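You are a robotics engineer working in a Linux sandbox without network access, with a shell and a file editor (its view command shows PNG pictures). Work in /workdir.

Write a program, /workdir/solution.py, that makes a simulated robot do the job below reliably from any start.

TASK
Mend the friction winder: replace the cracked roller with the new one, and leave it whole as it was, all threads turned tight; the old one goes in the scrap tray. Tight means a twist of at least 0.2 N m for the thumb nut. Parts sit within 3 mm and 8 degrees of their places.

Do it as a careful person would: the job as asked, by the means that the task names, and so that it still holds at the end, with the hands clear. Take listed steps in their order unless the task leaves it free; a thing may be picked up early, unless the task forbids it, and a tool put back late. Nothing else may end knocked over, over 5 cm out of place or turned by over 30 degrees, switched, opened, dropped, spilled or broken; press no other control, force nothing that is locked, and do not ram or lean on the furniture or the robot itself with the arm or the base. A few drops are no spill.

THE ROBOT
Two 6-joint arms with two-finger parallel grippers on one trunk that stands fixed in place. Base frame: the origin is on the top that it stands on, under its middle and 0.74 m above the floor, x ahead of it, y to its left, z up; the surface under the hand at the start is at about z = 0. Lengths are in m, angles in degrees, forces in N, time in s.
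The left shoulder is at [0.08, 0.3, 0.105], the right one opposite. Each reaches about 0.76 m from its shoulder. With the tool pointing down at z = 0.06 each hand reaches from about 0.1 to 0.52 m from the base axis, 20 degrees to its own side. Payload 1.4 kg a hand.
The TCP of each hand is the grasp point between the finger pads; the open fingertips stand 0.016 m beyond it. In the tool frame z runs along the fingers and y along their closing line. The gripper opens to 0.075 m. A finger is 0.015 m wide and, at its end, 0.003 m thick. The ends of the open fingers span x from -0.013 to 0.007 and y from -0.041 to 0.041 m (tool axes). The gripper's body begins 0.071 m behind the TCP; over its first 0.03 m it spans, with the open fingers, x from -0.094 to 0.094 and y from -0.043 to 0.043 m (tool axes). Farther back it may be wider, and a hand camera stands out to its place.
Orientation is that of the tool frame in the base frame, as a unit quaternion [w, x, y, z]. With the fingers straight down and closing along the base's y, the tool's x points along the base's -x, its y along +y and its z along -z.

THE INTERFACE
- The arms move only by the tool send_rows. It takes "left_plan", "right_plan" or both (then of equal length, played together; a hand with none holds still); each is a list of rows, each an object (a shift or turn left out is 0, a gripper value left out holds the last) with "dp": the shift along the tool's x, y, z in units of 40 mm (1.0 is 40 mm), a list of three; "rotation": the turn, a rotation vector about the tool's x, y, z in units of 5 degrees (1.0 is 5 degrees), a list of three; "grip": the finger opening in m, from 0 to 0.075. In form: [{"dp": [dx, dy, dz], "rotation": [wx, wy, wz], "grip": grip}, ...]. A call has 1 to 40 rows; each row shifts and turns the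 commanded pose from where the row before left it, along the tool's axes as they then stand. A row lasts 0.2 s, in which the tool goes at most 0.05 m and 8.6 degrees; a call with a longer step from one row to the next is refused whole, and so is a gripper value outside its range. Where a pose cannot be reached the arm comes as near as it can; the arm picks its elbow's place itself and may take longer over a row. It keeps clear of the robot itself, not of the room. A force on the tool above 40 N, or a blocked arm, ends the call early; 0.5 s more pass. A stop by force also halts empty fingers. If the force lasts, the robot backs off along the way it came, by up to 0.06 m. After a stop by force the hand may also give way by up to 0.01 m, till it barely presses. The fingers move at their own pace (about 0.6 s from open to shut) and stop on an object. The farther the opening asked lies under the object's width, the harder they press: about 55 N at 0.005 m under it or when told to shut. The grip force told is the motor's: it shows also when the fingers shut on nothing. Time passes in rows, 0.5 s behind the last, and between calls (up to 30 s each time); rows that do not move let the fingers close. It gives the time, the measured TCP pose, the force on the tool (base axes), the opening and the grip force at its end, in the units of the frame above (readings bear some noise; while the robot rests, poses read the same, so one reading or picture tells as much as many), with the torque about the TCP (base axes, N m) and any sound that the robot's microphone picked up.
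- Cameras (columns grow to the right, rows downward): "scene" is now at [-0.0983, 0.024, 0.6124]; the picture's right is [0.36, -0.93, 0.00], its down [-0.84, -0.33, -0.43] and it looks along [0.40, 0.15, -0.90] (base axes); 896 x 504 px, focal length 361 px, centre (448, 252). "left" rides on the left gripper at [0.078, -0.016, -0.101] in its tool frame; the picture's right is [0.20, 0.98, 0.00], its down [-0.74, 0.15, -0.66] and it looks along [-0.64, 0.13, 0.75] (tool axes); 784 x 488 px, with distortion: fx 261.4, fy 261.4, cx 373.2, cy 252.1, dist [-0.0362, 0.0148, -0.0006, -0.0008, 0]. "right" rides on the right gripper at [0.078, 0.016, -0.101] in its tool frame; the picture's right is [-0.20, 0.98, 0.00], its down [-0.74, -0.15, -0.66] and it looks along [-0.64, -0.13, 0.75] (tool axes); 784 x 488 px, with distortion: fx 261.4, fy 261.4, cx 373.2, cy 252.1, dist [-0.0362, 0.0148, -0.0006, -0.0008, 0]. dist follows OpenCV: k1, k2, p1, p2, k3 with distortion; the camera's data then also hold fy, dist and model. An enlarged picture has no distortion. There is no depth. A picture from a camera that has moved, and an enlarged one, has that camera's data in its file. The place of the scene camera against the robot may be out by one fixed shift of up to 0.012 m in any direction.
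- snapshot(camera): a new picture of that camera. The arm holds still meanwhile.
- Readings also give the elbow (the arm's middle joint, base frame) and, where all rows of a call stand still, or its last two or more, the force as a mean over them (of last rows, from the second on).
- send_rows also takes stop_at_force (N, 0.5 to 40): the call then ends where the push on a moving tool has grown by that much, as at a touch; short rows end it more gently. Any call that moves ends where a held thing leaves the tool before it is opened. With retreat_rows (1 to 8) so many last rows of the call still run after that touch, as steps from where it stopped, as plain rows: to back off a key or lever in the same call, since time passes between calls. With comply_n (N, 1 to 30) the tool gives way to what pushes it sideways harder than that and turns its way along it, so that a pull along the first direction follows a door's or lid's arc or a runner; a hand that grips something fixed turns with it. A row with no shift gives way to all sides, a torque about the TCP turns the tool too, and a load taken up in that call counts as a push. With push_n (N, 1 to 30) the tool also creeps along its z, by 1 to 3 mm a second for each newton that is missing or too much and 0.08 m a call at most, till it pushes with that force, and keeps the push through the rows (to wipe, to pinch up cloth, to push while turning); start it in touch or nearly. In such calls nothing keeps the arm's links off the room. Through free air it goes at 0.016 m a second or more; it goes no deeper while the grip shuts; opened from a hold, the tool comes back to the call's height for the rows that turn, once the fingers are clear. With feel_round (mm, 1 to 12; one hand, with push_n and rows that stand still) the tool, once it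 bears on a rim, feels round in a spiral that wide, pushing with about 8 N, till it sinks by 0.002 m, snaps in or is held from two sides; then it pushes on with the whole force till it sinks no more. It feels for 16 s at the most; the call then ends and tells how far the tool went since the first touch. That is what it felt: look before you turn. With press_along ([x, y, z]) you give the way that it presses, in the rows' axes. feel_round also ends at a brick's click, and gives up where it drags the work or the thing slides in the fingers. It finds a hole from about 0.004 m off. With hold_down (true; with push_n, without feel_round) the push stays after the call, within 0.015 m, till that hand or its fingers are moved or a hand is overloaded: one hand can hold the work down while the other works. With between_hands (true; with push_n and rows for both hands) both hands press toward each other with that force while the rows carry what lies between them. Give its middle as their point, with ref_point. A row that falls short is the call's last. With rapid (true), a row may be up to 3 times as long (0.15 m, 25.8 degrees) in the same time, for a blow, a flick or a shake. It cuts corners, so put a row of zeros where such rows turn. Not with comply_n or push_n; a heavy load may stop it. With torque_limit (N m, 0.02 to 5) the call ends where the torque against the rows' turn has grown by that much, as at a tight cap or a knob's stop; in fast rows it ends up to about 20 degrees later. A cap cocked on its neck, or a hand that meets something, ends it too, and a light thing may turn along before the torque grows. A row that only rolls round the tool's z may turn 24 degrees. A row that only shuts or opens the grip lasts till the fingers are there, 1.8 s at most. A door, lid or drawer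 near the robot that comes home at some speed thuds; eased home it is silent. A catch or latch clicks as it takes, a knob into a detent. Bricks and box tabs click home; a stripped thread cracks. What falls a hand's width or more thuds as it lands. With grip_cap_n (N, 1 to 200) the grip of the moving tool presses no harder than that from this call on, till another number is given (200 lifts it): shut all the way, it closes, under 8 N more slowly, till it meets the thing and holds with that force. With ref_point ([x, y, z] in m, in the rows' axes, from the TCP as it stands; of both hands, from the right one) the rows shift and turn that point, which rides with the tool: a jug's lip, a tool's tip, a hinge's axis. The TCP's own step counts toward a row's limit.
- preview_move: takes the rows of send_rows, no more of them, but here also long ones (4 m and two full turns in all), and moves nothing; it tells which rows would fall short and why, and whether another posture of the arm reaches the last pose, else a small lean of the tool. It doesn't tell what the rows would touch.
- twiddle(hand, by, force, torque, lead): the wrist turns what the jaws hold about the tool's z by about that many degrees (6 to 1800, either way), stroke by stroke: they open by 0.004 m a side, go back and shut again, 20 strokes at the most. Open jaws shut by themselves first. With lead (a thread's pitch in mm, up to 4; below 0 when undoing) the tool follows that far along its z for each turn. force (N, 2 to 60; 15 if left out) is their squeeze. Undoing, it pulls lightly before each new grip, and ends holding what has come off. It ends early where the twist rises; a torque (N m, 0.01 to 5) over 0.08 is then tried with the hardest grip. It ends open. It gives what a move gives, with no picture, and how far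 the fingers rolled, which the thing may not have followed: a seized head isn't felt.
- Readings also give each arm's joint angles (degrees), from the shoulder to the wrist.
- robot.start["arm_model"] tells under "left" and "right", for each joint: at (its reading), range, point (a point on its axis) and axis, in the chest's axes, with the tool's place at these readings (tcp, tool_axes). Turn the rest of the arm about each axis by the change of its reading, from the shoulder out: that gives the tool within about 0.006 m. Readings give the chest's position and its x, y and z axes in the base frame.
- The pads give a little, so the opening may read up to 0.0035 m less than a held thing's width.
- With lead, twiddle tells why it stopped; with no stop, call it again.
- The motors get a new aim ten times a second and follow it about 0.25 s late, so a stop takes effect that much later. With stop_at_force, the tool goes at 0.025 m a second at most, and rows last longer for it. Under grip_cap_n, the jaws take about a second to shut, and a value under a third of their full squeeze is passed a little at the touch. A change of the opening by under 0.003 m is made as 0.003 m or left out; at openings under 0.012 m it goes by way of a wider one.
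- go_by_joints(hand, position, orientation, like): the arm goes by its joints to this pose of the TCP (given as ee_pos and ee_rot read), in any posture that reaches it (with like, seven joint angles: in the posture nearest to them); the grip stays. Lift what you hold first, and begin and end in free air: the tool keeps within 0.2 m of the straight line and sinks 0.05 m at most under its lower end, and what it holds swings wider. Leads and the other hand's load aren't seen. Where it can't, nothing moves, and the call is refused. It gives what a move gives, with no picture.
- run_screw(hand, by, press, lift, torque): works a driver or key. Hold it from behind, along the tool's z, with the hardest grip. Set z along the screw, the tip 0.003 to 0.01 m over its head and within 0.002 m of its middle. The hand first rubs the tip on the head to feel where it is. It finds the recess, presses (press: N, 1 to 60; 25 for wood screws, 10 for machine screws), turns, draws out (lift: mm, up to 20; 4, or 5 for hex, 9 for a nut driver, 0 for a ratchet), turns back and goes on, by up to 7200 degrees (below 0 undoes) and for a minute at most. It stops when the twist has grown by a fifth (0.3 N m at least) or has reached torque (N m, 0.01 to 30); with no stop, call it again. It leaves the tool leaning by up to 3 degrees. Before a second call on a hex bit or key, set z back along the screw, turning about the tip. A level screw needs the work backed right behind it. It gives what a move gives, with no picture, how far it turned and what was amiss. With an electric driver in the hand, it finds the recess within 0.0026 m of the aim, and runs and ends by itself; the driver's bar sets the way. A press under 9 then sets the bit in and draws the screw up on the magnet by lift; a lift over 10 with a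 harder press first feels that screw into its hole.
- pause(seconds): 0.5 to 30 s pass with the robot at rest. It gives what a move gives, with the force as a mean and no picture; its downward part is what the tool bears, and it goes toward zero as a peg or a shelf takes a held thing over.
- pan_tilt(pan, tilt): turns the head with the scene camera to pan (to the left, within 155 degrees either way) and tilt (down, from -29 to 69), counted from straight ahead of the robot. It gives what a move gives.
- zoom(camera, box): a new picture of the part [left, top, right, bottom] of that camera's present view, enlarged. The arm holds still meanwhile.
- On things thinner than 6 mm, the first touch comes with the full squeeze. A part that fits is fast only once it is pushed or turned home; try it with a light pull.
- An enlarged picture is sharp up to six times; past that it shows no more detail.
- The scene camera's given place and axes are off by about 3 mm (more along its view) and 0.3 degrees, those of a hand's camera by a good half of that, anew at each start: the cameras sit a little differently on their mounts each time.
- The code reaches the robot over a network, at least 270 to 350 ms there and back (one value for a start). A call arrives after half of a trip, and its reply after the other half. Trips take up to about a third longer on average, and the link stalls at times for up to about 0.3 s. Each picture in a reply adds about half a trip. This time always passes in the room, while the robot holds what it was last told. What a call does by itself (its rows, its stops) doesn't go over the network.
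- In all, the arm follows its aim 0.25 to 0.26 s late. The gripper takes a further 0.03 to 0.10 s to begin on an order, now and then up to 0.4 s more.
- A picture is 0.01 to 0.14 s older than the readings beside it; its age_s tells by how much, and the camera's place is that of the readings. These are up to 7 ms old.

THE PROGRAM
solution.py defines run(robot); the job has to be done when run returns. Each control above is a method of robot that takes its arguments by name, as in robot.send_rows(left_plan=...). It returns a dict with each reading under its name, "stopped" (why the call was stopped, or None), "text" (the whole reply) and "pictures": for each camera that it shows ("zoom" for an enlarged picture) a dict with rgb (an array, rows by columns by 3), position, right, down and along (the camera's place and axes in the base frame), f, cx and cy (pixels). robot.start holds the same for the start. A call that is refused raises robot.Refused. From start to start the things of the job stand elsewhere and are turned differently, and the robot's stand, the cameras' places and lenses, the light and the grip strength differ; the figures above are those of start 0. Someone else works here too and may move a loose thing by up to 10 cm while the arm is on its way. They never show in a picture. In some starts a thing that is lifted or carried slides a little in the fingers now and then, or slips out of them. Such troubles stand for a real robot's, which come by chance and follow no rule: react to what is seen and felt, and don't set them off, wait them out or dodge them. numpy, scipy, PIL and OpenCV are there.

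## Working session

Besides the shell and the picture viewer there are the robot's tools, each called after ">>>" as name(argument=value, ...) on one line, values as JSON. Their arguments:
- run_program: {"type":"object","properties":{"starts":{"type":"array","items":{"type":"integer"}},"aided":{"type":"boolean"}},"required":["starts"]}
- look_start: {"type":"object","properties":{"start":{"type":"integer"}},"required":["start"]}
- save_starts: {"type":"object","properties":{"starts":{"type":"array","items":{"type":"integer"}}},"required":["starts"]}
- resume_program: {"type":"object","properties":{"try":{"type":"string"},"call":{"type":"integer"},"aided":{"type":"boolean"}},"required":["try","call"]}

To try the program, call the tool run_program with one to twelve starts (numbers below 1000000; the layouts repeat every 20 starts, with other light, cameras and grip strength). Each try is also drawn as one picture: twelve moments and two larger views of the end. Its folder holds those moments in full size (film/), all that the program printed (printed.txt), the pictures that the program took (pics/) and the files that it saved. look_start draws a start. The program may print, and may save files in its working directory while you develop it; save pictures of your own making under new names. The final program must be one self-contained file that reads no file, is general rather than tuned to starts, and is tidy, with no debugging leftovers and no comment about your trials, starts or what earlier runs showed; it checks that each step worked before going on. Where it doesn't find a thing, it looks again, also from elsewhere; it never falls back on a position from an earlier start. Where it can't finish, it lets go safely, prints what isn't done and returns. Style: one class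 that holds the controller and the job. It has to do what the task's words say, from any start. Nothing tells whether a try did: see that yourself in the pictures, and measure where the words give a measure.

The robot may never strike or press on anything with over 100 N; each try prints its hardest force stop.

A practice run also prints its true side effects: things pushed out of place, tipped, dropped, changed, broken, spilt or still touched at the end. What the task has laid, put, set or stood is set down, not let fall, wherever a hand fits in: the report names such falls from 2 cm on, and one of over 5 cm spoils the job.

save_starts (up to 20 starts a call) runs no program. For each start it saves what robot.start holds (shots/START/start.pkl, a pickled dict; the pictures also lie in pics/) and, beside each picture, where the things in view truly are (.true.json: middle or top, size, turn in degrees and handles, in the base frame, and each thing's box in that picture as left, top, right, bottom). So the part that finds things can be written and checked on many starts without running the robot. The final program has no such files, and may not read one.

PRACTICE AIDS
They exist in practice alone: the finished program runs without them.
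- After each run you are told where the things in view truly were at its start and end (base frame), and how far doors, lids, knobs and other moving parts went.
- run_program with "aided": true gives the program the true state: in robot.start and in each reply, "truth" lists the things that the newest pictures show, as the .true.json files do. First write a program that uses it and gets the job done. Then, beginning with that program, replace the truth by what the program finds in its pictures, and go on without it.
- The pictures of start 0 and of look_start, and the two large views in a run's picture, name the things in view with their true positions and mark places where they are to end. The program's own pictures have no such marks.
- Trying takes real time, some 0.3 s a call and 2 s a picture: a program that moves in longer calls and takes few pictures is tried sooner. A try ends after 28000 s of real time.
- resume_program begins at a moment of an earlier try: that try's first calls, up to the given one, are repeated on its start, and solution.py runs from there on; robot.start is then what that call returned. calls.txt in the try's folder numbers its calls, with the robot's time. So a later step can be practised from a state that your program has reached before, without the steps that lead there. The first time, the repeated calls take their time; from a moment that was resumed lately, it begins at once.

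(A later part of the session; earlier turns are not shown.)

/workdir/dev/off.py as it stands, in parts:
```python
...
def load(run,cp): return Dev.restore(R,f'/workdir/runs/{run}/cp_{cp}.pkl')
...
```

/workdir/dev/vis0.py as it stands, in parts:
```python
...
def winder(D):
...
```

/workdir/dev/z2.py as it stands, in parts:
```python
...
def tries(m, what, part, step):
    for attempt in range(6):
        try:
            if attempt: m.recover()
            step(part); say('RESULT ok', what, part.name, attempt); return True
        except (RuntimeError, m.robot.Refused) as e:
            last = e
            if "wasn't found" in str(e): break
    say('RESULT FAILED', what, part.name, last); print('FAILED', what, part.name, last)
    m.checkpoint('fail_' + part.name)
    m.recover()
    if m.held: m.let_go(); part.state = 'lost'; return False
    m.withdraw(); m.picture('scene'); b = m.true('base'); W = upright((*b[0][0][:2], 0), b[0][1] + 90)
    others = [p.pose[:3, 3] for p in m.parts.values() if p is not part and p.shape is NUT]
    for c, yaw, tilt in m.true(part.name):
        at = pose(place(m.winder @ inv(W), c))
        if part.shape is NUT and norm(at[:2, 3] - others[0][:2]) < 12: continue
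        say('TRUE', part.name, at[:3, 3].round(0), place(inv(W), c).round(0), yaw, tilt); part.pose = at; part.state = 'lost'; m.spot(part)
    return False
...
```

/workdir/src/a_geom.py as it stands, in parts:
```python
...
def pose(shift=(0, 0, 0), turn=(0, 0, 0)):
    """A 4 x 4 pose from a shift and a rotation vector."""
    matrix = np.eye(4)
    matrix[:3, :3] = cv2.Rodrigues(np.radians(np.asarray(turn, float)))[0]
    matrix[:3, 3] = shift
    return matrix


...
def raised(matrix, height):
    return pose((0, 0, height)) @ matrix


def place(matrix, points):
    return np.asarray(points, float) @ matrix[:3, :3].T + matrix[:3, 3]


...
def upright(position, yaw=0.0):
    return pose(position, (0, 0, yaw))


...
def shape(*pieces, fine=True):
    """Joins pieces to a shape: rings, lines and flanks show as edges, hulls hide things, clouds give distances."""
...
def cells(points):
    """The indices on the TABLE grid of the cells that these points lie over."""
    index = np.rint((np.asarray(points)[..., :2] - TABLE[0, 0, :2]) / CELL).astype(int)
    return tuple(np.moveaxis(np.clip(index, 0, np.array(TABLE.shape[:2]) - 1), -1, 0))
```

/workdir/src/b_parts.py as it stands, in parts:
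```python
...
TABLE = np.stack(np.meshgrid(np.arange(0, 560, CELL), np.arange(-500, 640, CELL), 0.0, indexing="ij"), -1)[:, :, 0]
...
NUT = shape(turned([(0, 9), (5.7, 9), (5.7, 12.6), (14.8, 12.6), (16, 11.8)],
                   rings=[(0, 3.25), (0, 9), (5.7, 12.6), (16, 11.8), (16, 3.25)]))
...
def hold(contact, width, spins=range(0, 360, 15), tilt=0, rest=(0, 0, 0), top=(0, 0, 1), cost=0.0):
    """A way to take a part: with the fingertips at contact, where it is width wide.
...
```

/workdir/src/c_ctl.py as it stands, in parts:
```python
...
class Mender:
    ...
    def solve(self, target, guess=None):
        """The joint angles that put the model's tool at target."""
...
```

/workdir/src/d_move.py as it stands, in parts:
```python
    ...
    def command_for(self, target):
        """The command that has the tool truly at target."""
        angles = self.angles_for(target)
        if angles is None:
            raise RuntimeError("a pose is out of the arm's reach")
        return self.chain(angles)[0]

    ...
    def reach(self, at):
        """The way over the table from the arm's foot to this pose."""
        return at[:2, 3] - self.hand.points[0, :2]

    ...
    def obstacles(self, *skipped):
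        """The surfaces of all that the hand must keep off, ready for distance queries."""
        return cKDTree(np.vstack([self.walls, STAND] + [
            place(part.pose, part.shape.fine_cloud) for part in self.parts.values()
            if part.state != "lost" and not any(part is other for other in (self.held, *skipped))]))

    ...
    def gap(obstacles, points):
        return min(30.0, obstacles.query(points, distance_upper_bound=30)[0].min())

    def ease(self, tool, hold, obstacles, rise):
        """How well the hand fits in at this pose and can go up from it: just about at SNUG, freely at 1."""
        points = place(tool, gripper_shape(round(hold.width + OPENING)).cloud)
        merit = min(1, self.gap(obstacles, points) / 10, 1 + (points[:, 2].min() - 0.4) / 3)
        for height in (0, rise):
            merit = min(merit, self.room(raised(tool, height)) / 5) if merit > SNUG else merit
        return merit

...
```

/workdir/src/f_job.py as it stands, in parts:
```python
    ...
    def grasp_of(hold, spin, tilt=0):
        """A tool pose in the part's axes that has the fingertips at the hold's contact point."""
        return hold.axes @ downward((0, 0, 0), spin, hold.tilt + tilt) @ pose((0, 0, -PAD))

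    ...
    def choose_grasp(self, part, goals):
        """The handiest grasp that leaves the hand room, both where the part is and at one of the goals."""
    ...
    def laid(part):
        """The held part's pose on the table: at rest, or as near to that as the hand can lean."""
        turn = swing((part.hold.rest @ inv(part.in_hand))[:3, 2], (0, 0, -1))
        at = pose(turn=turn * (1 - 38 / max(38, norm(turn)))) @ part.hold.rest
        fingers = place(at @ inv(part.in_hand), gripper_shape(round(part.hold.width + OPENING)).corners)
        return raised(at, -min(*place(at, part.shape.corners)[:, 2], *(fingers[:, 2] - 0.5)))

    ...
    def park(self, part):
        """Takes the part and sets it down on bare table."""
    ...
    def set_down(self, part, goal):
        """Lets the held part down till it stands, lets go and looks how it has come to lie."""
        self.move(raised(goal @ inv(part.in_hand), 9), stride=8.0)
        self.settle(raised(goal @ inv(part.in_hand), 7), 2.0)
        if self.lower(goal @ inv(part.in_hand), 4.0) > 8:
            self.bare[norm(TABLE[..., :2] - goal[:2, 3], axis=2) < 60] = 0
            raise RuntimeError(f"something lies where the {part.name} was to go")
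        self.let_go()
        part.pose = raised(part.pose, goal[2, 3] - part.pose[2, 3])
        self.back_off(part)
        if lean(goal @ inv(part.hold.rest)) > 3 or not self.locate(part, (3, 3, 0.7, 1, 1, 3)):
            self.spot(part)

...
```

```bash
cd /workdir; cat src/c_ctl.py src/d_move.py
```

```text
JOINTS = [0, 1, 3, 4, 5, 6]
# An arm's errors: its joints' zeros, its stand against the winder, its tool, and its joints' passing play.
ERROR_SPREAD = np.r_[[1.5, 1.5, 1.5, 3, 3, 3], [12, 12, 10, 0.8, 0.8, 1],
                     [1.5, 1.5, 1.5, 0.3, 0.3, 0.3], [0.1, 0.1, 0.1, 0.2, 0.2, 0.2]]
CREEP = np.r_[np.zeros(6), [0.15, 0.15, 0, 0, 0, 0.02], np.zeros(12)]
SIGHT_SPREAD = np.array([0.1, 0.1, 0.1, 0.06, 0.06, 0.06])
# The robot steers these two balls round the hand away from the axis of the arm's foot.
HAND_BALLS, BALL_RADII, FOOT_HEIGHT = [(101, -23, -84), (-25, -2, -44)], (72, 136), 96
SNUG = 0.12


class Mender:
    def __init__(self, robot):
        self.robot = robot
        self.hands = {name: self.new_hand(name) for name in ("left", "right")}
        self.hand = self.hands["left"]
        self.read(robot.start)
        for hand in self.hands.values():
            hand.command = hand.aim = hand.reading
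        self.parts = {name: SimpleNamespace(**known, name=name, pose=known["seat"], state="seated")
                      for name, known in KINDS.items()}
        vars(self.parts["new roller"]).update(pose=np.eye(4), state="lost")
        for name, (form, colour) in TRAYS.items():
            self.parts[name] = SimpleNamespace(shape=form, colour=colour, pose=np.eye(4), state="lost")
        self.tray = self.parts["scrap tray"]
        self.held = None
        self.winder = np.eye(4)
        self.head = self.head_error = np.eye(4)
        self.walls = np.zeros((0, 3))
        self.bare = self.field = None
        self.bound_for, self.failed, self.upset = np.eye(4), [], False

    # ------------------------------------------------------------ the arms' model

    def new_hand(self, name):
        start = self.robot.start
        model, chest = start["arm_model"][name], 1000 * np.array(start["chest position"])
        axes = np.array(model["axis"])[JOINTS]
        tool = frame(model["tool_axes"], chest + 1000 * np.array(model["tcp"]))
        camera = self.camera_pose(start["pictures"][name])
        mount = inv(frame(model["tool_axes"], 1000 * np.array(start[name + "_ee_pos"]))) @ camera
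        return SimpleNamespace(
            name=name, zero=np.array(model["at"])[JOINTS], limits=np.array(model["range"])[JOINTS].T,
            points=chest + 1000 * np.array(model["point"])[JOINTS], axes=axes / norm(axes, axis=1)[:, None],
            tool=tool, stated_mount=mount, mount=mount, errors=np.zeros(24),
            doubt=np.diag(ERROR_SPREAD ** 2), seen_at=np.zeros(6))

    @staticmethod
    def camera_pose(picture):
        return frame([picture["right"], picture["down"], picture["along"]], 1000 * np.array(picture["position"]))

    def chain(self, angles):
        """The tool's pose at these joint angles, and how it moves with each of them."""
        hand, matrix, points, axes = self.hand, np.eye(4), [], []
        for point, axis, angle in zip(hand.points, hand.axes, angles - hand.zero):
            points.append(place(matrix, point))
            axes.append(matrix[:3, :3] @ axis)
            joint = pose(turn=axis * angle)
            joint[:3, 3] = point - joint[:3, :3] @ point
            matrix = matrix @ joint
        matrix = matrix @ hand.tool
        return matrix, np.c_[np.radians(np.cross(axes, matrix[:3, 3] - np.array(points))), axes].T

    def solve(self, target, guess=None):
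        """The joint angles that put the model's tool at target."""
        if guess is None:
            bearing = self.bearing(target)
            roll = wrapped(heading(target) - bearing)
            guess = np.array([bearing * self.hand.axes[0, 2], 5, 105, 70, 90, roll * self.hand.axes[5, 2]])
        angles = np.array(guess, float)
        for _ in range(30):
            matrix, slopes = self.chain(angles)
            error = offset(matrix, target)
            if norm(error) < 0.01:
                return angles
            step = np.linalg.solve(slopes.T @ slopes + 1e-4 * np.eye(6), slopes.T @ error)
            angles += step * min(1.0, 20 / np.abs(step).max())
        return None

    def true_pose(self, reading=None):
        """Where the tool truly is when it reads so."""
        angles = self.solve(self.hand.reading if reading is None else reading, self.hand.angles)
        return self.pose_at(angles, self.hand.errors)

    def pose_at(self, angles, errors):
        return (pose(errors[6:9], errors[9:12]) @ self.chain(angles + errors[:6] + errors[18:])[0]
                @ pose(errors[12:15], errors[15:18]))

    def angles_for(self, target):
        """The joint readings at which the tool is truly at target, or None."""
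        errors = self.hand.errors
        angles = self.solve(inv(pose(errors[6:9], errors[9:12])) @ target @ inv(pose(errors[12:15], errors[15:18])))
        return None if angles is None else angles - errors[:6] - errors[18:]

    def room(self, target):
        """How far, with the tool at target, the joints stay off their ends and the hand off the arm's foot."""
        angles = self.angles_for(target)
        if angles is None:
            return -90.0
        balls = place(self.chain(angles)[0], HAND_BALLS) - (*self.hand.points[0, :2], FOOT_HEIGHT)
        balls[:, 2] = balls[:, 2].clip(0)
        low, high = self.hand.limits
        return min(*(angles - low), *(high - angles), *(norm(balls, axis=1) - BALL_RADII))

    def learn(self, reading, seen):
        """Updates the arm's errors (a Kalman step) from a true tool pose that the hand's camera gave."""
        hand = self.hand
        angles = self.solve(reading, hand.angles)
        kept = np.r_[np.ones(18), np.full(6, np.exp(-0.2 - np.abs(angles - hand.seen_at).max() / 30))]
        prior = errors = hand.errors * kept
        doubt = hand.doubt * np.outer(kept, kept) + np.diag(ERROR_SPREAD ** 2 * (1 - kept ** 2) + CREEP ** 2)
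        for _ in range(3):
            expected = self.pose_at(angles, errors)
            slopes = np.array([offset(expected, self.pose_at(angles, tried)) / 0.01
                               for tried in errors + 0.01 * np.eye(24)]).T
            gain = doubt @ slopes.T @ inv(slopes @ doubt @ slopes.T + np.diag(SIGHT_SPREAD ** 2))
            errors = prior + gain @ (offset(expected, seen) + slopes @ (errors - prior))
        hand.errors, hand.doubt, hand.seen_at = errors, doubt - gain @ slopes @ doubt, angles

    # ------------------------------------------------------------ moving

    def read(self, reply):
        for name, hand in self.hands.items():
            w, x, y, z = reply[name + "_ee_rot"]
            hand.reading = pose(1000 * np.array(reply[name + "_ee_pos"]),
                                Rotation.from_quat([x, y, z, w]).as_rotvec(degrees=True))
            hand.angles = np.array(reply[name + "_joint angles"])[JOINTS]
            hand.width = 1000 * reply[name + "_gripper_width"]
            hand.push, hand.twist = reply[name + "_ft_force"][2], reply[name + "_wrist_torque"][2]
        self.told = reply["text"]
        return reply

    def send(self, commands, grip=None, **options):
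        """Leads the commanded pose through these poses, one row each. Returns why it stopped early."""
        hand = self.hand
        for done in range(0, len(commands), 40):
            batch = [hand.command] + commands[done:done + 40]
            steps = [twist(inv(before) @ after) for before, after in pairwise(batch)]
            rows = [{"dp": (step[:3] / 40).tolist(), "rotation": (step[3:] / 5).tolist()} for step in steps]
            if grip is not None and done == 0:
                rows[0]["grip"] = float(np.clip(grip, 0, 75)) / 1000
            reply = self.read(self.robot.send_rows(**{hand.name + "_plan": rows}, **options))
            hand.command, hand.aim = batch[-1], hand.aim @ inv(batch[0]) @ batch[-1]
            stopped = reply["stopped"] or ("out of reach" if "out of reach" in self.told else None)
            if stopped:
                hand.command = hand.aim = hand.reading
            if self.held and hand.width < 0.6 * self.held.hold.width:
                part, self.held = self.held, None
                part.pose, part.state = self.true_pose() @ part.in_hand, "lost"
                raise RuntimeError(f"the {part.name} has left the fingers")
            if stopped:
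                return stopped
        return None

    def command_for(self, target):
        """The command that has the tool truly at target."""
        angles = self.angles_for(target)
        if angles is None:
            raise RuntimeError("a pose is out of the arm's reach")
        return self.chain(angles)[0]

    def lines(self, targets, stride):
        """The commands that take the tool along straight lines through these true poses."""
        commands = [self.hand.command]
        for target in targets:
            start = commands[-1]
            change = offset(start, self.command_for(target))
            count = int(np.ceil(max(norm(change[:3]) / stride, norm(change[3:]) / 8.2, 1e-6)))
            commands += [nudged(start, change * i / count) for i in range(1, count + 1)]
        return commands[1:]

    def strain(self, *targets, stride=4.0, **options):
        """Commands the tool through these poses, against whatever holds it back."""
        return self.send(self.lines(targets, stride), **options)

    def move(self, *targets, stride=25.0, **options):
        """Moves through free air."""
        self.arrive(self.strain(*targets, stride=stride, **options))

    def arrive(self, stopped):
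        """Checks a free move. The soft joints end off the robot's aim, so the next command counts from the reading."""
        allowed = 15 * max(1, norm(self.reach(self.hand.reading)) / 380) ** 2
        if stopped or norm(self.lag()[:3]) > allowed or self.hand.push > 16:
            raise RuntimeError(f"the {self.hand.name} hand was held up: {stopped or 'it met something'}")
        self.hand.command = self.hand.reading

    def settle(self, target, within):
        """Repeats a short move till the soft joints have got the tool there."""
        for _ in range(5):
            error = offset(self.true_pose(), target)
            if norm(error[:3] * (1, 1, 0.6)) < within and norm(error[3:]) < within:
                return
            self.move(target, stride=4.0)
        if norm(offset(self.true_pose(), target)[:3]) > within + 3:
            raise RuntimeError(f"something is in the {self.hand.name} hand's way")

    def lag(self):
        """How far the command lies beyond the tool: the joints press with about 0.8 N for each mm of it."""
        return offset(self.hand.reading, self.hand.command)

    def grip(self, width):
        self.send([self.hand.command] * 2, width)

    # ------------------------------------------------------------ planning

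    def reach(self, at):
        """The way over the table from the arm's foot to this pose."""
        return at[:2, 3] - self.hand.points[0, :2]

    def bearing(self, at):
        return np.degrees(np.arctan2(*self.reach(at)[::-1]))

    def obstacles(self, *skipped):
        """The surfaces of all that the hand must keep off, ready for distance queries."""
        return cKDTree(np.vstack([self.walls, STAND] + [
            place(part.pose, part.shape.fine_cloud) for part in self.parts.values()
            if part.state != "lost" and not any(part is other for other in (self.held, *skipped))]))

    @staticmethod
    def gap(obstacles, points):
        return min(30.0, obstacles.query(points, distance_upper_bound=30)[0].min())

    def ease(self, tool, hold, obstacles, rise):
        """How well the hand fits in at this pose and can go up from it: just about at SNUG, freely at 1."""
        points = place(tool, gripper_shape(round(hold.width + OPENING)).cloud)
        merit = min(1, self.gap(obstacles, points) / 10, 1 + (points[:, 2].min() - 0.4) / 3)
        for height in (0, rise):
            merit = min(merit, self.room(raised(tool, height)) / 5) if merit > SNUG else merit
        return merit

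    def lifted(self, tool, height):
        """The tool's pose at this height: leant outward, or else righted or moved out, as far as the arm needs."""
        out = np.r_[self.reach(tool), 0] / norm(self.reach(tool))
        righting = swing(tool[:3, 2], (0, 0, -1))
        for shift, share, angle in product((0, 30, 60), (0, 0.5, 1), range(0, 60, 5)):
            tried = nudged(raised(nudged(tool, np.r_[shift * out, share * righting]), height - tool[2, 3]),
                           np.r_[0, 0, 0, angle * np.cross(out, (0, 0, 1))])
            if self.room(tried) > 2:
                return tried
        raise RuntimeError(f"a place is out of the {self.hand.name} arm's reach")

    def route(self, start, target, height, bulge):
        """The tool's poses from over start to over target at this height, bulging ahead, away from the robot."""
        ends = [self.angles_for(self.lifted(end, height)) for end in (start, target)]
        count = 1 + int(max(np.abs(ends[1] - ends[0]).max() / 7.5, norm(offset(start, target)[:2]) / 16))
        return [pose((bulge * min(6 * share, 1, 6 - 6 * share), 0, 0))
                @ self.pose_at(ends[0] + share * (ends[1] - ends[0]), self.hand.errors)
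                for share in np.linspace(0, 1, count + 1)]

    def travel(self, target, grip=None):
        """Goes up, across and down to target, by the shortest way that clears everything."""
        hand, start, obstacles = self.hand, self.true_pose(), self.obstacles()
        points = np.vstack([gripper_shape(round(width)).cloud[::2] for width in (hand.width, grip or hand.width)]
                           + ([place(self.held.in_hand, self.held.shape.cloud)] if self.held else []))
        best = 3.0, None
        for rise, bulge in sorted(product(range(0, 170, 8), (0, 30, 60)), key=sum):
            path = self.route(start, target, max(start[2, 3], target[2, 3]) + rise, bulge)
            swept = np.vstack([place(tool, points) for tool in path])
            clear = min(self.gap(obstacles, swept), swept[:, 2].min())
            if clear > best[0] + 1 and all(self.room(tool) > 0.5 for tool in path):
                best = clear, path
            if best[0] >= 11:
                break
        if best[1] is None:
            raise RuntimeError("there is no clear way for the hand")
        self.move(*best[1], target, stride=30.0, grip=grip)

    def withdraw(self):
        """Takes the hand up and out to its own side, clear of the work and of the scene camera's view."""
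        side = np.sign(self.hand.points[0, 1])
        self.move(self.lifted(self.true_pose(), self.true_pose()[2, 3] + 45))
        self.travel(self.lifted(downward((*(self.hand.points[0, :2] + (60, 230 * side)), 0), 75 * side), 170))
```

```bash
cd /workdir; cat src/e_see.py; cat dev/o8.py; cat dev/mk.sh dev/y6.py src/z_dev.py
```

```text
    # ------------------------------------------------------------ seeing

    def picture(self, camera, points=None, margin=10, least=200):
        """A picture without distortion, enlarged to show these world points."""
        whole = self.robot.start["pictures"][camera]
        size = np.array(whole["rgb"].shape[1::-1])
        low, high = 0 * size, size
        if points is not None:
            at = self.head_error @ self.head if camera == "scene" else self.true_pose() @ self.hand.mount
            lens = SimpleNamespace(pose=at, f=whole["f"], centre=(whole["cx"], whole["cy"]))
            spots = np.clip(pixels(lens, points), 0, size)
            half = np.minimum(np.maximum(np.ptp(spots, axis=0) / 2 + margin, size * least / size[0] / 2), size / 2)
            middle = np.clip((spots.min(0) + spots.max(0)) / 2, half, size - half)
            low, high = middle - half, middle + half
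        shot = self.robot.zoom(camera=camera, box=[int(value) for value in (*low, *high)])["pictures"]["zoom"]
        view = SimpleNamespace(size=shot["rgb"].shape[1::-1], f=shot["f"], centre=np.array([shot["cx"], shot["cy"]]),
                               smooth=cv2.GaussianBlur(shot["rgb"].astype(np.float32), (0, 0), 0.8), maps={})
        if camera == "scene":
            self.head = self.camera_pose(shot)
            view.pose, view.gripper = self.head_error @ self.head, []
        else:
            view.reading = self.camera_pose(shot) @ inv(self.hand.stated_mount)
            self.put_camera(view, self.true_pose(view.reading))
        return view

    def put_camera(self, view, tool):
        """Sets the hand's pose in one of its pictures, and with it that of what it holds."""
        view.tool, view.pose = tool, tool @ self.hand.mount
        view.gripper = [SimpleNamespace(shape=gripper_shape(round(self.hand.width)), pose=tool, margin=-0.8)]
        if self.held:
            self.held.pose = tool @ self.held.in_hand

    def hiding(self, view, things):
        """All else that may hide the things in a picture."""
        return view.gripper + [part for part in self.parts.values()
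                               if part.state != "lost" and not any(part is thing for thing in things)]

    def find_fingers(self):
        """Measures where the hand's camera sits against the fingers."""
        hand, form = self.hand, gripper_shape(self.hand.width)
        view = self.picture(hand.name, place(self.true_pose(), np.vstack(form.hulls[0:4:2])), 35)
        fit = search(view, [SimpleNamespace(shape=form, pose=view.tool)], [], view.tool,
                     np.array([2.5, 2.5, 2.5, 0.1, 0.1, 0.1]), draws=2000)
        if fit.score > 0.4:
            hand.mount = inv(pose(fit.change[:3], fit.change[3:])) @ hand.mount
        return fit.score > 0.4

    def take_bearings(self, rough=False):
        """Looks at the winder with the hand's camera and corrects the arm's model by it."""
        fixed = [part for part in self.parts.values() if part.state == "seated"]
        view = self.picture(self.hand.name, np.vstack([place(part.pose, part.shape.corners) for part in fixed]),
                            40 if rough else 8, 330)
        others = self.hiding(view, fixed)
        if rough:
            fit = search(view, fixed, others, view.tool, np.array([9, 9, 7, 3, 3, 3.0]), blur=9, draws=30000)
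        else:
            fit = align(view, fixed, others, view.tool, np.array([2, 2, 2, 0.7, 0.7, 0.7]))
            if fit.score < 0.6:
                fit = search(view, fixed, others, view.tool, np.array([4, 4, 3, 1, 1, 1.5]))
        if fit.score > 0.5 and fit.count > 350 and (rough or norm(fit.change[:3]) < 8):
            self.put_camera(view, inv(fit.motion) @ view.tool)
            self.learn(view.reading, view.tool)
            return True
        return False

    def check_winder(self):
        if not self.take_bearings():
            raise RuntimeError("the winder isn't where it was")

    def locate(self, part, spread=(4, 4, 1.5, 1, 1, 3)):
        """Looks for a part with the hand's camera near where it is expected."""
        view = self.picture(self.hand.name, place(part.pose, part.shape.corners), 45)
        pivot = pose(place(part.pose, part.shape.middle))
        fit = search(view, [part], self.hiding(view, [part]), pivot, np.array(spread, float), draws=4000)
        if fit.score > part.sure:
            part.pose = fit.motion @ part.pose
        return fit.score > part.sure

    def check_grasp(self):
        """Measures how the held part sits in the fingers."""
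        part = self.held
        view = self.picture(self.hand.name, place(self.true_pose() @ part.in_hand, part.shape.corners), 25, 260)
        others, pivot = self.hiding(view, [part]), view.tool @ pose((0, 0, PAD))
        fit = align(view, [part], others, pivot, np.array([1.2, 0.8, 0.8, 0.7, 1.2, 0.7]))
        if fit.score < max(0.75, part.sure):
            wider = search(view, [part], others, pivot, np.array([max(4, part.shape.span / 18), 1, 4, 1.5, 8, 1.5]))
            fit = wider if wider.score > fit.score + 0.08 else fit
        if fit.score > 0.4:
            part.pose = fit.motion @ part.pose
            part.in_hand = inv(view.tool) @ part.pose

    def survey(self):
        """Finds the winder, the scrap tray and the bare table with the scene camera."""
        found = None
        for pan, tilt in ((20, 55), (0, 62), (35, 48), (-20, 55)):
            self.read(self.robot.pan_tilt(pan=pan, tilt=tilt))
            if found is None and (found := self.find_winder("scene")) is not None:
                self.head_error = self.winder @ inv(found) @ self.head_error
            if found is not None and self.find_tray(self.tray, view := self.picture("scene")):
                break
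        else:
            raise RuntimeError("the winder and the scrap tray weren't both found")
        red, blue, green = np.abs(tints(view))
        taken = cv2.morphologyEx(1 - ((red < 0.09) & (blue < 0.15) & (green < 0.5)).astype(np.uint8),
                                 cv2.MORPH_OPEN, np.ones((3, 3)))
        self.bare = CELL * cv2.distanceTransform(np.pad(1 - taken, 1), cv2.DIST_L2, 5)[1:-1, 1:-1]
        labels = cv2.connectedComponents(taken * (TABLE[..., 0] > self.winder[0, 3] + 80) * np.isfinite(red))[1]
        tall = np.isin(labels, labels[-1][labels[-1] > 0]).astype(np.uint8)
        rim = TABLE[tall > cv2.erode(tall, np.ones((3, 3)))][::3]
        self.walls = np.vstack([rim + (0, 0, height) for height in range(0, 200, 10)])
        reach = norm(TABLE[..., :2] - self.hand.points[0, :2], axis=2)
        self.field = (cv2.dilate(tall, np.ones((15, 41))) == 0) & (reach < 560) & (cKDTree(STAND).query(TABLE)[0] > 50)

    def find_winder(self, camera):
        """Finds the winder by its teal plate and fits all of it to an enlarged picture. Returns that pose or None."""
        for patch in patches(showing(TEAL, self.picture(camera), 12), 50, 4000)[:3]:
            unseen = max(BASE.span - patch.sides[1], 0) / 2
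            view = self.picture(camera, place(patch.pose, BASE.corners * (1.25 + unseen / 120)))
            fits = []
            for shift, turn in product((-unseen, 0, unseen) if unseen > 8 else [0], (0, 180)):
                guess = patch.pose @ upright((0, shift, 0), turn)
                things = [SimpleNamespace(shape=part.shape, pose=guess @ KINDS[name]["seat"])
                          for name, part in self.parts.items() if part.state == "seated"]
                fit = search(view, things, view.gripper, guess, np.array([6, 8, 7, 0.3, 0.3, 3]), keep=3)
                fits.append((fit.score, fit.motion @ guess))
            score, found = max(fits, key=first)
            if score > 0.6:
                self.put_winder(upright((*found[:2, 3], 0), heading(found)))
                return found
        return None

    def put_winder(self, at):
        """Notes where the winder stands, and with it the seats and all that is on them."""
        self.winder = at
        for name, known in KINDS.items():
            part, seat = self.parts[name], at @ known["seat"]
            if self.on_peg(part):
                part.pose = seat @ inv(part.seat) @ part.pose
            part.seat = seat

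    @staticmethod
    def find_tray(tray, view):
        """Finds a tray by its colour and size."""
        for patch in patches(showing(tray.colour, view, tray.shape.middle[2] + 2), 30, 4000):
            if 85 < patch.sides[0] < 135 and 105 < patch.sides[1] < 155:
                tray.pose, tray.state = patch.pose, "loose"
                return True
        return False

    @staticmethod
    def on_peg(part):
        """Whether the part is somewhere on its stud, pin or shaft."""
        x, y, z = part.pose[:3, 3] - part.seat[:3, 3]
        return np.hypot(x, y) < 6 and -5 < z < max(part.rise, 1)

    def colour_of(self, part, view):
        """The cells of the TABLE grid toward which a picture shows the part's colour, known things left out."""
        mask = self.field & showing(part.colour, view)
        alike = [other for other in self.hiding(view, [part]) if getattr(other, "colour", PALE) == part.colour]
        mask[mask] = ~hidden(alike, view.pose[:3, 3], TABLE[mask])
        return mask

    @staticmethod
    def sightings(part, mask, near):
        """The poses of the patches of about the part's size, the nearest first."""
        likely = [patch.pose for patch in patches(mask, 12, 100) if 0.4 < patch.sides[1] / part.shape.span < 2.5]
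        return sorted(likely, key=lambda at: norm(offset(at, near)[:2]))

    def identify(self, part, view, mask, seen):
        """Fits each way of lying to the part whose colour shows toward seen. Returns the best merit, score and pose."""
        eye, form = view.pose[:3, 3], part.shape
        ray, heights = (eye - seen[:3, 3]) / eye[2], np.arange(70.0)
        known = [other for other in self.parts.values() if other.state != "lost" and other is not part]
        floor = heights[hidden(known, eye, seen[:3, 3] + np.outer(heights, ray))].max(initial=0)
        aside, turn = np.clip(form.span / 8, 4, 12), min(12, 800 / form.span)
        fits = []
        for way in part.lies:
            guess = upright((0, 0, 0), heading(seen)) @ way
            middle = place(guess, form.middle)
            centre = seen[:3, 3] + (floor + middle[2] - place(guess, form.corners)[:, 2].min()) * ray
            thing = SimpleNamespace(shape=form, pose=pose(centre - middle) @ guess)
            flat = pose(centre), (aside, aside, 3, 1, 1, turn), 0.0
            askew = pose(centre, swing((0, 0, 1), ray)), (aside, aside, 14, turn, turn, turn), 0.05
            for pivot, spread, handicap in (flat, askew):
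                fit = search(view, [thing], view.gripper, pivot, np.array(spread), blur=9, draws=6000, keep=2)
                found = SimpleNamespace(shape=form, pose=fit.motion @ thing.pose)
                if fit.count > 40 and place(found.pose, form.corners)[:, 2].min() > -8:
                    fits.append((fit.score + standing_out(mask, eye, found) / 2 - handicap, fit.score, found.pose))
        return max(fits, key=first, default=(0, 0, None))

    def look_over(self, at, height):
        """A picture of this place from about this height, or from as near as the hand gets."""
        ahead, obstacles = upright((*self.hand.points[0, :2], 0), max(-70, self.bearing(at))), self.obstacles()
        reach = np.clip(norm(self.reach(at)) + 30 - 0.47 * height, 180, 380)
        tools = [self.lifted(ahead @ upright((0, 0, 0), aside) @ downward((reach - back, 0, 0), 0), height + up)
                 for aside, up, back in product((0, 15, -15), (0, 40), (0, 30, 60))]
        try:
            self.travel(max(tools, key=lambda tool: self.gap(obstacles, place(tool, gripper_shape(75).cloud))), 75)
        except RuntimeError:
            self.get_free()
        self.take_bearings()
        view = self.picture(self.hand.name)
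        self.find_tray(self.parts["spares tray"], view)
        return view

    def spot(self, part, near):
        """Looks closely at a place where the part may be, and finds out how it lies."""
        mask = self.colour_of(part, self.look_over(near, 100 + part.shape.span / 2.5))
        for at in self.sightings(part, mask, near)[:1]:
            around = 0.8 * part.shape.span * np.array(list(product((-1, 1), (-1, 1), [0])))
            merit, score, found = self.identify(part, self.picture(self.hand.name, at[:3, 3] + around), mask, at)
            if merit > 0.75 or score > 0.68:
                part.pose, part.state, part.sure = found, "loose", min(part.sure, score - 0.15)
                return True
        return False

    def seek(self, part):
        """Looks for a lost part: on its peg if it was over it, then where it was last, then from other places."""
        last = part.pose
        if norm(offset(last, part.seat)[:2]) < 12:
            part.pose = part.seat
            if self.locate(part, (1, 1, 5, 1, 1, 3)):
                part.state = "loose"
                return
        round_about = [upright(self.hand.points[0], bearing) @ pose((330, 0, 0)) for bearing in (15, -35, -70, 45)]
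        for at in [last, None] + round_about:
            if at is None:
                self.withdraw()
            view = self.picture("scene") if at is None else self.look_over(at, 190)
            if any(self.spot(part, seen) for seen in self.sightings(part, self.colour_of(part, view), last)[:3]):
                if norm(offset(last, part.pose)[:3]) < 8:
                    part.state = "found again"
                return
        raise RuntimeError(f"the {part.name} wasn't found")

import sys,glob; sys.path.insert(0,'dev')
from off import *
def fake(m):
    def send(c,grip=None,**k):
        m.hand.command=m.hand.reading=m.hand.aim=c[-1]; m.hand.angles=m.solve(c[-1]); m.hand.push=0
        if grip is not None: m.hand.width=grip
        m.top=max(x[2,3] for x in c)
    m.send=send
for d in sorted(glob.glob('runs/029*'))+sorted(glob.glob('runs/024*')):
    m=load(d[5:],'01' if '029' in d else 'cal'); fake(m); t0=time.time(); out=[]
    try:
        for n in ('cone','crank','crank-end nut','cone-end nut','bar'):
            p=m.parts[n]; g=m.choose_grasp(p,()) if p.shape is not NUT else m.grasp_of(p.hold,0)
            m.send([m.command_for(raised(p.pose@g,p.rise+8))],p.hold.width); p.in_hand=inv(g); m.held=p; p.state='held'
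            m.pick=m.check_grasp=lambda *a:None
            def down(p,goal): p.pose=goal; p.state='loose'; m.held=None
            m.set_down=down; Mender.park(m,p)
            out.append('%s r%.0f h%.0f e%.1f'%((inv(m.winder)@p.pose)[:2,3].round().astype(int),norm(m.reach(p.pose)),m.top,m.ease(p.pose@g,p.hold,m.obstacles(p),30)))
        for n in ('bar','cone-end nut','crank-end nut','crank','cone'):
            p=m.parts[n]; g=m.choose_grasp(p,m.seats(p)); out.append('%d/%.0f/%.0f'%(m.handy(p,p.hold,inv(g)),180-lean(g),place(inv(g),p.hold.contact)[1])); p.pose=p.seat
    except RuntimeError as e: out.append(str(e))
    print(d[9:],m.winder[:2,3].round(),' | '.join(out),'%.0fs'%(time.time()-t0),flush=True)
#!/bin/bash
cd /workdir; cat src/[a-y]_*.py src/z_dev.py dev/$1.py > solution.py; cat src/[a-y]_*.py src/z_dev.py > dev/core.py; python3 -m py_compile solution.py
def run(robot):
    m=Dev(robot); persist=m.persist; n=[0]
    def noting(step,*a,**k):
        persist(step,*a,**k); m.checkpoint('%02d'%n[0]); n[0]+=1
    object.__setattr__(m,'_p',None); Dev.persist=lambda s,*a,**k: noting(*a,**k)
    try: m.mend()
    except Exception: say(traceback.format_exc()); print(traceback.format_exc()[-300:])
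    finally: m.dump()


# ======== development only
import pickle, os, time, traceback
np.set_printoptions(precision=2, suppress=True, linewidth=220)
class Counter:
    def __init__(s, robot): s._r = robot; s.n = 0; s.start = robot.start; s.Refused = robot.Refused; s.truth = robot.start.get('truth'); s.last = None
    def __getattr__(s, name):
        f = getattr(s._r, name)
        def g(**kw):
            r = f(**kw); s.n += 1; s.last = r
            if r.get('truth'): s.truth = r['truth']
            return r
        return g
LOG = []
def _wrap(name):
    f = globals()[name]
    def g(view, *a, **k):
        _wrap.depth += 1
        try: r = f(view, *a, **k)
        finally: _wrap.depth -= 1
        if _wrap.depth == 0: LOG.append((name[0], getattr(view, 'index', -1), r))
        return r
    globals()[name] = g
_wrap.depth = 0; _wrap('align'); _wrap('search')
TRUE = {'cone': 'yarn cone', 'crank': 'winder crank', 'crank-end nut': 'thumb nut', 'cone-end nut': 'thumb nut', 'bar': 'bridge bar', 'base': 'winder base', 'wheel': 'drive wheel'}
def say(*a):
    with open('log.txt', 'a') as f: print(*a, file=f)
class Dev(Mender):
    def __init__(s, robot):
        s.views = []; s.depth = 0
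        super().__init__(Counter(robot))
    def picture(s, camera, *a, **k):
        v = super().picture(camera, *a, **k); v.index = len(s.views)
        cv2.imwrite('v%03d.png' % v.index, s.robot.last['pictures']['zoom']['rgb'][:, :, ::-1])
        d = {k: x for k, x in vars(v).items() if k not in ('smooth', 'gripper', 'maps')}
        s.views.append(dict(d, camera=camera, call=s.robot.n, width=s.hand.width, mount=s.hand.mount, angles=s.hand.angles, truth=s.robot.truth, held=s.held and s.held.name, winder=s.winder,
                            parts={n: (p.state, p.pose, getattr(p, 'in_hand', None)) for n, p in s.parts.items()}))
        return v
    def dump(s): pickle.dump(s.views, open('views.pkl', 'wb'))
    def checkpoint(s, name):
        st = {k: v for k, v in vars(s).items() if k not in ('robot', 'views')}
        st['parts'] = {n: SimpleNamespace(**{k: x for k, x in vars(p).items() if k != 'shape'}) for n, p in s.parts.items()}; st['held'] = s.held and s.held.name
        pickle.dump((st, {k: v for k, v in s.robot.start.items()}, s.robot.n), open('cp_%s.pkl' % name.replace(' ', '_'), 'wb')); say('CHECKPOINT', name, s.robot.n); s.dump()
    @classmethod
    def restore(cls, robot, path):
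        st, start, n = pickle.load(open(path, 'rb')); s = cls.__new__(cls); vars(s).update(st); s.views = []
        for k, p in s.parts.items():
            if k in KINDS: vars(p).update({**KINDS[k], 'seat': s.winder @ KINDS[k]['seat']})
            else: p.shape, p.colour = TRAYS[k]
        s.parts.setdefault('spares tray', SimpleNamespace(shape=TRAYS['spares tray'][0], colour=PALE, pose=np.eye(4), state='lost')); s.failed = []; s.upset = False; s.bound_for = np.eye(4)
        s.held = s.held and s.parts[s.held]; s.tray = s.parts['scrap tray']
        s.robot = Counter(robot); s.robot.start = start; s.robot.n = n
        return s
    def things(s):
        t = s.robot.truth or []; return t['things'] if isinstance(t, dict) else t
    def true(s, name):
        return [(np.array(o['centre']) * 1000, o['yaw'], o['tilt']) for o in s.things() if o['name'] == TRUE.get(name, name)]
    def against(s, part):
        """estimate minus truth, both against the winder"""
        b = s.true('base'); t = s.true(part.name)
        if b: s.last_base = b
        b = getattr(s, 'last_base', None)
        if not (b and t): return ''
        W = upright((*b[0][0][:2], 0), b[0][1] + 90); c = part.shape.corners; mid = place(inv(s.winder) @ part.pose, (c.min(0) + c.max(0)) / 2)
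        e = min(t, key=lambda o: norm(place(inv(W), o[0]) - mid))
        return 'est %s lean %.1f err %s true tilt %s' % (mid.round(1), lean(part.pose), (mid - place(inv(W), e[0])).round(1), e[2])
    def extra(s):
        return [l for l in s.told.split('\n') if not l.startswith(('clock', 'left_', 'right_', 'chest', 'head', 'left joints allow', 'right joints allow'))] or ''
    def send(s, commands, grip=None, **k):
        try: return super().send(commands, grip, **k)
        finally:
            h = s.hand; t = inv(s.winder) @ s.true_pose(); r = s.robot.last
            say('      . %d t%.0f n%d' % (s.robot.n, r['clock'], len(commands)), t[:3, 3].round(1), 'y%.1f l%.1f' % (heading(t), 180 - lean(t)), 'lag', s.lag().round(1), 'Fz %.0f Tz %.2f w%.1f' % (r[h.name + '_ft_force'][2], h.twist, h.width), s.extra())
def _trace(name):
    f = getattr(Mender, name)
    def g(s, *a, **k):
        names = [x.name for x in a if hasattr(x, 'name')]; del LOG[:]; looks = name in ('take_bearings', 'locate', 'check_grasp', 'find_fingers', 'find_winder', 'find_tray')
        if not looks: say(' ' * s.depth + name, *names)
        s.depth += 1; t0 = time.time()
        try: r = f(s, *a, **k)
        except RuntimeError as e:
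            if not getattr(e, 'said', 0): say('MISHAP', e); e.said = 1
            raise
        finally: s.depth -= 1
        if name == 'identify':
            p = a[0]; sc = np.array([x.score for _, _, x in LOG]).reshape(-1, 2); k = np.argsort(-sc.max(1))[:4]
            if r[2] is not None: say(' ' * s.depth + '-> v%d merit %.2f score %.2f' % (a[1].index, r[0], r[1]), ['%d(l%.0f) %.2f/%.2f' % (i, lean(p.lies[i]), *sc[i]) for i in k], s.against(SimpleNamespace(name=p.name, shape=p.shape, pose=r[2])), '%.0fs' % (time.time() - t0))
            s.views[-1].update(what=(name, p.name), seen=a[3], best=r, base=getattr(s, 'last_base', None))
        if looks:
            part = s.held if name == 'check_grasp' else a[0] if name in ('locate', 'spot') else None
            say(' ' * s.depth + name, *names, r if isinstance(r, bool) else '', *['%s v%d %.2f n%d %s' % (n, i, x.score, x.count, x.change.round(1)) for n, i, x in LOG], s.against(part) if part else '')
            if s.views: s.views[-1]['fits'] = [(n, x) for n, i, x in LOG]; s.views[-1]['what'] = (name, part and part.name)
        return r
    setattr(Dev, name, g)
for _n in ('take_bearings locate check_grasp find_fingers find_winder survey reach_for draw_off unscrew screw_on tighten park scrap set_down put_on fit lower comes_off recover seek spot press_home fetch identify feel line_up get_oriented').split():
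    if hasattr(Mender, _n): _trace(_n)
def _tray(s, tray, view):
    r = Mender.find_tray(tray, view); say(' ' * s.depth + 'find_tray', tray is s.tray, r, 'v%d' % view.index, tray.pose[:2, 3].round(), round(heading(tray))); return r
Dev.find_tray = _tray
```

```bash
cd /workdir; sed -i 's/            self.spot(part)$/            self.spot(part, part.pose)/' src/f_job.py; sed -i 's/m.spot(part)/m.spot(part, part.pose)/' dev/z2.py; grep -n "spot(" src/*.py dev/z2.py; cat dev/off.py; ls runs | tail -30; diff <(sed -n '/def spots/,/def within_reach/p' runs/029_start66/solution.py) <(sed -n '/def spots/,/def within_reach/p' src/f_job.py)
```

```text
src/e_see.py:206:    def spot(self, part, near):
src/e_see.py:230:            if any(self.spot(part, seen) for seen in self.sightings(part, self.colour_of(part, view), last)[:3]):
src/f_job.py:320:            self.spot(part, part.pose)
dev/z2.py:33:        say('TRUE', part.name, at[:3, 3].round(0), place(inv(W), c).round(0), yaw, tilt); part.pose = at; part.state = 'lost'; m.spot(part, part.pose)
from core import *
class R: start={}; Refused=Exception
def load(run,cp): return Dev.restore(R,f'/workdir/runs/{run}/cp_{cp}.pkl')
def views(run): return pickle.load(open(f'/workdir/runs/{run}/views.pkl','rb'))
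def view_of(run,V,i):
    d=V[i]; rgb=cv2.imread(f'/workdir/runs/{run}/v{i:03d}.png')[:,:,::-1]
    v=SimpleNamespace(**d); v.rgb=rgb; v.maps={}; v.smooth=cv2.GaussianBlur(rgb.astype(np.float32),(0,0),0.8)
    v.gripper=[] if d['camera']=='scene' else [SimpleNamespace(shape=gripper_shape(round(d['width'])),pose=d['tool'],margin=-0.8)]
    return v
024_start44
024_start45
024_start47
024_start49
024_start50
024_start54
024_start55
024_start56
024_start58
025_start0
025_start3
026_start0
026_start3
027_start0
027_start11
027_start3
027_start7
028_start0
029_start65
029_start66
029_start68
029_start69
029_start72
029_start73
029_start77
029_start79
030_start1
030_start13
030_start5
030_start8
2c2
<         """Places of bare table, the nearest first, each with the poses in which the held part fits there."""
---
>         """Places of bare table, near the seat and off the arm's foot first, each with the poses that fit there."""
6c6,7
<         for point in points[np.argsort(norm(points - part.seat[:3, 3], axis=1))]:
---
>         cramped = (250 - norm(points[:, :2] - self.hand.points[0, :2], axis=1)).clip(0)
>         for point in points[np.argsort(norm(points - part.seat[:3, 3], axis=1) + 2 * cramped)]:
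```

```bash
cd /workdir; dev/mk.sh y6; cat > dev/o9.py <<'E'
import sys,glob; sys.path.insert(0,'dev')
from off import *
TH=float(sys.argv[1]); K=float(sys.argv[2])
def spots(self, part, obstacles):
    points = TABLE[::7, ::7][self.bare[::7, ::7] > 24]
    turns = [upright((0, 0, 0), yaw) @ self.laid(part) for yaw in range(0, 360, 15)]
    outline = part.shape.cloud[::4]
    cramped = (TH - norm(points[:, :2] - self.hand.points[0, :2], axis=1)).clip(0)
    self.cnt=0
    for point in points[np.argsort(norm(points - part.seat[:3, 3], axis=1) + K * cramped)]:
        poses = [pose(point) @ turn for turn in turns]
        poses = [at for at in poses if self.bare[cells(place(at, outline))].min() > 14]
        poses = [at for at in poses if self.gap(obstacles, place(at, outline)) > 28]
        if poses:
            self.cnt+=1
            yield poses
Mender.spots=spots
def fake(m):
    def send(c,grip=None,**k):
        m.hand.command=m.hand.reading=m.hand.aim=c[-1]; m.hand.angles=m.solve(c[-1]); m.hand.push=0
        if grip is not None: m.hand.width=grip
        m.top=max(x[2,3] for x in c)
    m.send=send
for d in sorted(glob.glob('runs/029*'))+sorted(glob.glob('runs/024*')):
    m=load(d[5:],'01' if '029' in d else 'cal'); fake(m); t0=time.time(); out=[]
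    try:
        for n in ('cone','crank','crank-end nut','cone-end nut','bar'):
            p=m.parts[n]; g=m.choose_grasp(p,()) if p.shape is not NUT else m.grasp_of(p.hold,0)
            m.send([m.command_for(raised(p.pose@g,p.rise+8))],p.hold.width); p.in_hand=inv(g); m.held=p; p.state='held'
            m.pick=m.check_grasp=lambda *a:None
            def down(p,goal): p.pose=goal; p.state='loose'; m.held=None
            m.set_down=down; Mender.park(m,p)
            out.append('r%.0f h%.0f e%.1f #%d'%(norm(m.reach(p.pose)),m.top,m.ease(p.pose@g,p.hold,m.obstacles(p),30),m.cnt))
    except RuntimeError as e: out.append(str(e)+' #%d'%m.cnt)
    print(d[9:],m.winder[:2,3].round(),' | '.join(out),'%.0fs'%(time.time()-t0),flush=True)
E
export OMP_NUM_THREADS=1; (timeout 560 python3 dev/o9.py 0 0 > /tmp/a.txt 2>&1 &  timeout 560 python3 dev/o9.py 215 2 > /tmp/b.txt 2>&1; wait); cat /tmp/a.txt; echo; cat /tmp/b.txt
```

```text
start65 [262. 146.] r214 h140 e1.0 #1 | r330 h115 e1.0 #1 | r234 h93 e1.0 #1 | r400 h95 e1.0 #1 | r410 h104 e1.0 #1 4s
start66 [266. 147.] r214 h141 e1.0 #1 | r168 h119 e1.0 #1 | r206 h93 e1.0 #1 | r417 h97 e1.0 #1 | r445 h104 e1.0 #3 4s
start68 [215. 147.] r357 h144 e1.0 #1 | r138 h116 e1.0 #1 | r234 h97 e1.0 #1 | r392 h103 e1.0 #1 | r348 h108 e1.0 #1 4s
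start69 [230. 132.] r178 h158 e1.0 #6 | r310 h116 e1.0 #1 | r248 h95 e1.0 #1 | r389 h98 e1.0 #1 | r387 h106 e1.0 #1 4s
start72 [278. 136.] r232 h143 e1.0 #1 | r177 h123 e1.0 #1 | r248 h95 e1.0 #1 | r408 h97 e1.0 #1 | r460 h107 e1.0 #7 4s
start73 [270. 144.] r410 h137 e1.0 #1 | r167 h119 e1.0 #1 | r220 h93 e1.0 #1 | r426 h99 e1.0 #1 | r423 h112 e1.0 #1 4s
start77 [265. 132.] r227 h142 e1.0 #1 | r179 h120 e1.0 #1 | r136 h97 e1.0 #1 | r428 h97 e1.0 #1 | r454 h105 e1.0 #1 5s
start79 [270. 140.] r213 h140 e1.0 #2 | r167 h117 e1.0 #1 | r234 h92 e1.0 #1 | r357 h95 e1.0 #1 | r351 h101 e1.0 #1 4s
start41 [265. 191.] r175 h137 e1.0 #1 | r312 h111 e1.0 #4 | r230 h90 e1.0 #1 | r300 h90 e1.0 #4 | r379 h104 e1.0 #1 4s
start42 [280. 135.] r232 h138 e1.0 #1 | r177 h118 e1.0 #1 | r248 h91 e1.0 #1 | r369 h91 e1.0 #2 | r319 h97 e1.0 #1 4s
start43 [218. 147.] r202 h137 e1.0 #1 | r292 h114 e1.0 #1 | r234 h93 e1.0 #1 | r388 h97 e1.0 #1 | r404 h108 e1.0 #1 4s
start44 [275. 199.] r170 h135 e1.0 #1 | r323 h101 e1.0 #1 | r230 h87 e1.0 #1 | r365 h91 e1.0 #1 | r382 h101 e1.0 #2 3s
start45 [264. 131.] r227 h139 e1.0 #1 | r168 h118 e1.0 #2 | r234 h93 e1.0 #1 | r411 h95 e1.0 #1 | r361 h102 e1.0 #1 4s
start47 [279. 141.] r219 h137 e1.0 #1 | r167 h117 e1.0 #2 | r164 h90 e1.0 #1 | r339 h93 e1.0 #1 | r369 h101 e1.0 #1 4s
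start49 [223. 149.] r202 h136 e1.0 #1 | r144 h113 e1.0 #1 | r234 h91 e1.0 #1 | r377 h95 e1.0 #1 | r329 h99 e1.0 #1 3s
start50 [266. 183.] r175 h139 e1.0 #1 | r316 h104 e1.0 #2 | r227 h91 e1.0 #1 | r341 h91 e1.0 #2 | r418 h107 e1.0 #2 4s
start54 [260.  39.] r320 h136 e1.0 #1 | r379 h112 e1.0 #1 | r169 h93 e1.0 #1 | r453 h93 e1.0 #1 | r138 h116 e1.0 #3 4s
start55 [229. 187.] r343 h140 e1.0 #1 | r289 h112 e1.0 #1 | r240 h93 e1.0 #1 | r365 h96 e1.0 #1 | r335 h108 e1.0 #1 5s
start56 [226. 140.] r202 h138 e1.0 #1 | r234 h146 e1.0 #5 | r132 h94 e1.0 #2 | r363 h94 e1.0 #1 | r428 h242 e1.0 #1 16s
start58 [210. 135.] r213 h139 e1.0 #1 | r279 h109 e1.0 #1 | r122 h95 e1.0 #1 | r363 h96 e1.0 #2 | r344 h103 e1.0 #1 3s

start65 [262. 146.] r227 h139 e1.0 #1 | r330 h115 e1.0 #1 | r234 h93 e1.0 #1 | r400 h95 e1.0 #1 | r410 h104 e1.0 #1 3s
start66 [266. 147.] r227 h140 e1.0 #1 | r220 h109 e1.0 #15 | r276 h93 e1.0 #1 | r417 h97 e1.0 #1 | r445 h104 e1.0 #1 4s
start68 [215. 147.] r357 h144 e1.0 #1 | r292 h120 e1.0 #1 | r234 h97 e1.0 #1 | r392 h103 e1.0 #1 | r329 h113 e1.0 #5 4s
start69 [230. 132.] r386 h141 e1.0 #5 | r310 h116 e1.0 #1 | r248 h95 e1.0 #1 | r389 h98 e1.0 #1 | r444 h117 e1.0 #19 5s
start72 [278. 136.] r232 h143 e1.0 #1 | r248 h112 e1.0 #17 | r304 h136 e1.0 #1 | r408 h97 e1.0 #1 | r460 h107 e1.0 #5 6s
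start73 [270. 144.] r410 h137 e1.0 #1 | r213 h110 e1.0 #4 | r220 h93 e1.0 #1 | r426 h99 e1.0 #1 | r423 h112 e1.0 #3 4s
start77 [265. 132.] r227 h142 e1.0 #1 | r402 h122 e1.0 #16 | r302 h135 e1.0 #26 | r428 h97 e1.0 #1 | r400 h108 e1.0 #32 13s
start79 [270. 140.] r226 h139 e1.0 #2 | r343 h113 e1.0 #1 | r234 h92 e1.0 #1 | r357 h95 e1.0 #1 | r413 h106 e1.0 #1 4s
start41 [265. 191.] r379 h138 e1.0 #1 | r312 h111 e1.0 #1 | r230 h90 e1.0 #1 | r300 h90 e1.0 #4 | r213 h97 e1.0 #1 3s
start42 [280. 135.] r232 h138 e1.0 #1 | r343 h115 e1.0 #1 | r248 h91 e1.0 #1 | r369 h91 e1.0 #2 | r408 h105 e1.0 #14 4s
start43 [218. 147.] r215 h137 e1.0 #1 | r292 h114 e1.0 #1 | r234 h93 e1.0 #1 | r388 h97 e1.0 #1 | r404 h108 e1.0 #1 3s
start44 [275. 199.] r219 h133 e1.0 #1 | r323 h101 e1.0 #1 | r230 h87 e1.0 #1 | r365 h91 e1.0 #1 | r382 h101 e1.0 #2 3s
start45 [264. 131.] r227 h139 e1.0 #1 | r336 h114 e1.0 #1 | r234 h93 e1.0 #1 | r411 h95 e1.0 #1 | r418 h103 e1.0 #1 3s
start47 [279. 141.] r219 h137 e1.0 #1 | r343 h113 e1.0 #1 | r318 h91 e1.0 #1 | r339 h93 e1.0 #1 | r404 h99 e1.0 #1 4s
start49 [223. 149.] r216 h136 e1.0 #1 | r292 h112 e1.0 #1 | r234 h91 e1.0 #1 | r377 h95 e1.0 #1 | r371 h103 e1.0 #1 3s
start50 [266. 183.] r387 h140 e1.0 #2 | r316 h104 e1.0 #1 | r227 h91 e1.0 #1 | r341 h91 e1.0 #2 | r219 h98 e1.0 #1 3s
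start54 [260.  39.] r320 h136 e1.0 #1 | r379 h112 e1.0 #1 | r293 h91 e1.0 #1 | r453 h93 e1.0 #1 | r159 h110 e1.0 #60 8s
start55 [229. 187.] r343 h140 e1.0 #1 | r289 h112 e1.0 #1 | r240 h93 e1.0 #1 | r365 h96 e1.0 #1 | r335 h108 e1.0 #1 5s
start56 [226. 140.] r215 h138 e1.0 #1 | r234 h146 e1.0 #3 | r271 h117 e1.0 #6 | r363 h94 e1.0 #1 | r428 h242 e1.0 #1 16s
start58 [210. 135.] r366 h142 e1.0 #1 | r279 h109 e1.0 #1 | r220 h95 e1.0 #1 | r363 h96 e1.0 #2 | r333 h112 e1.0 #1 3s
```

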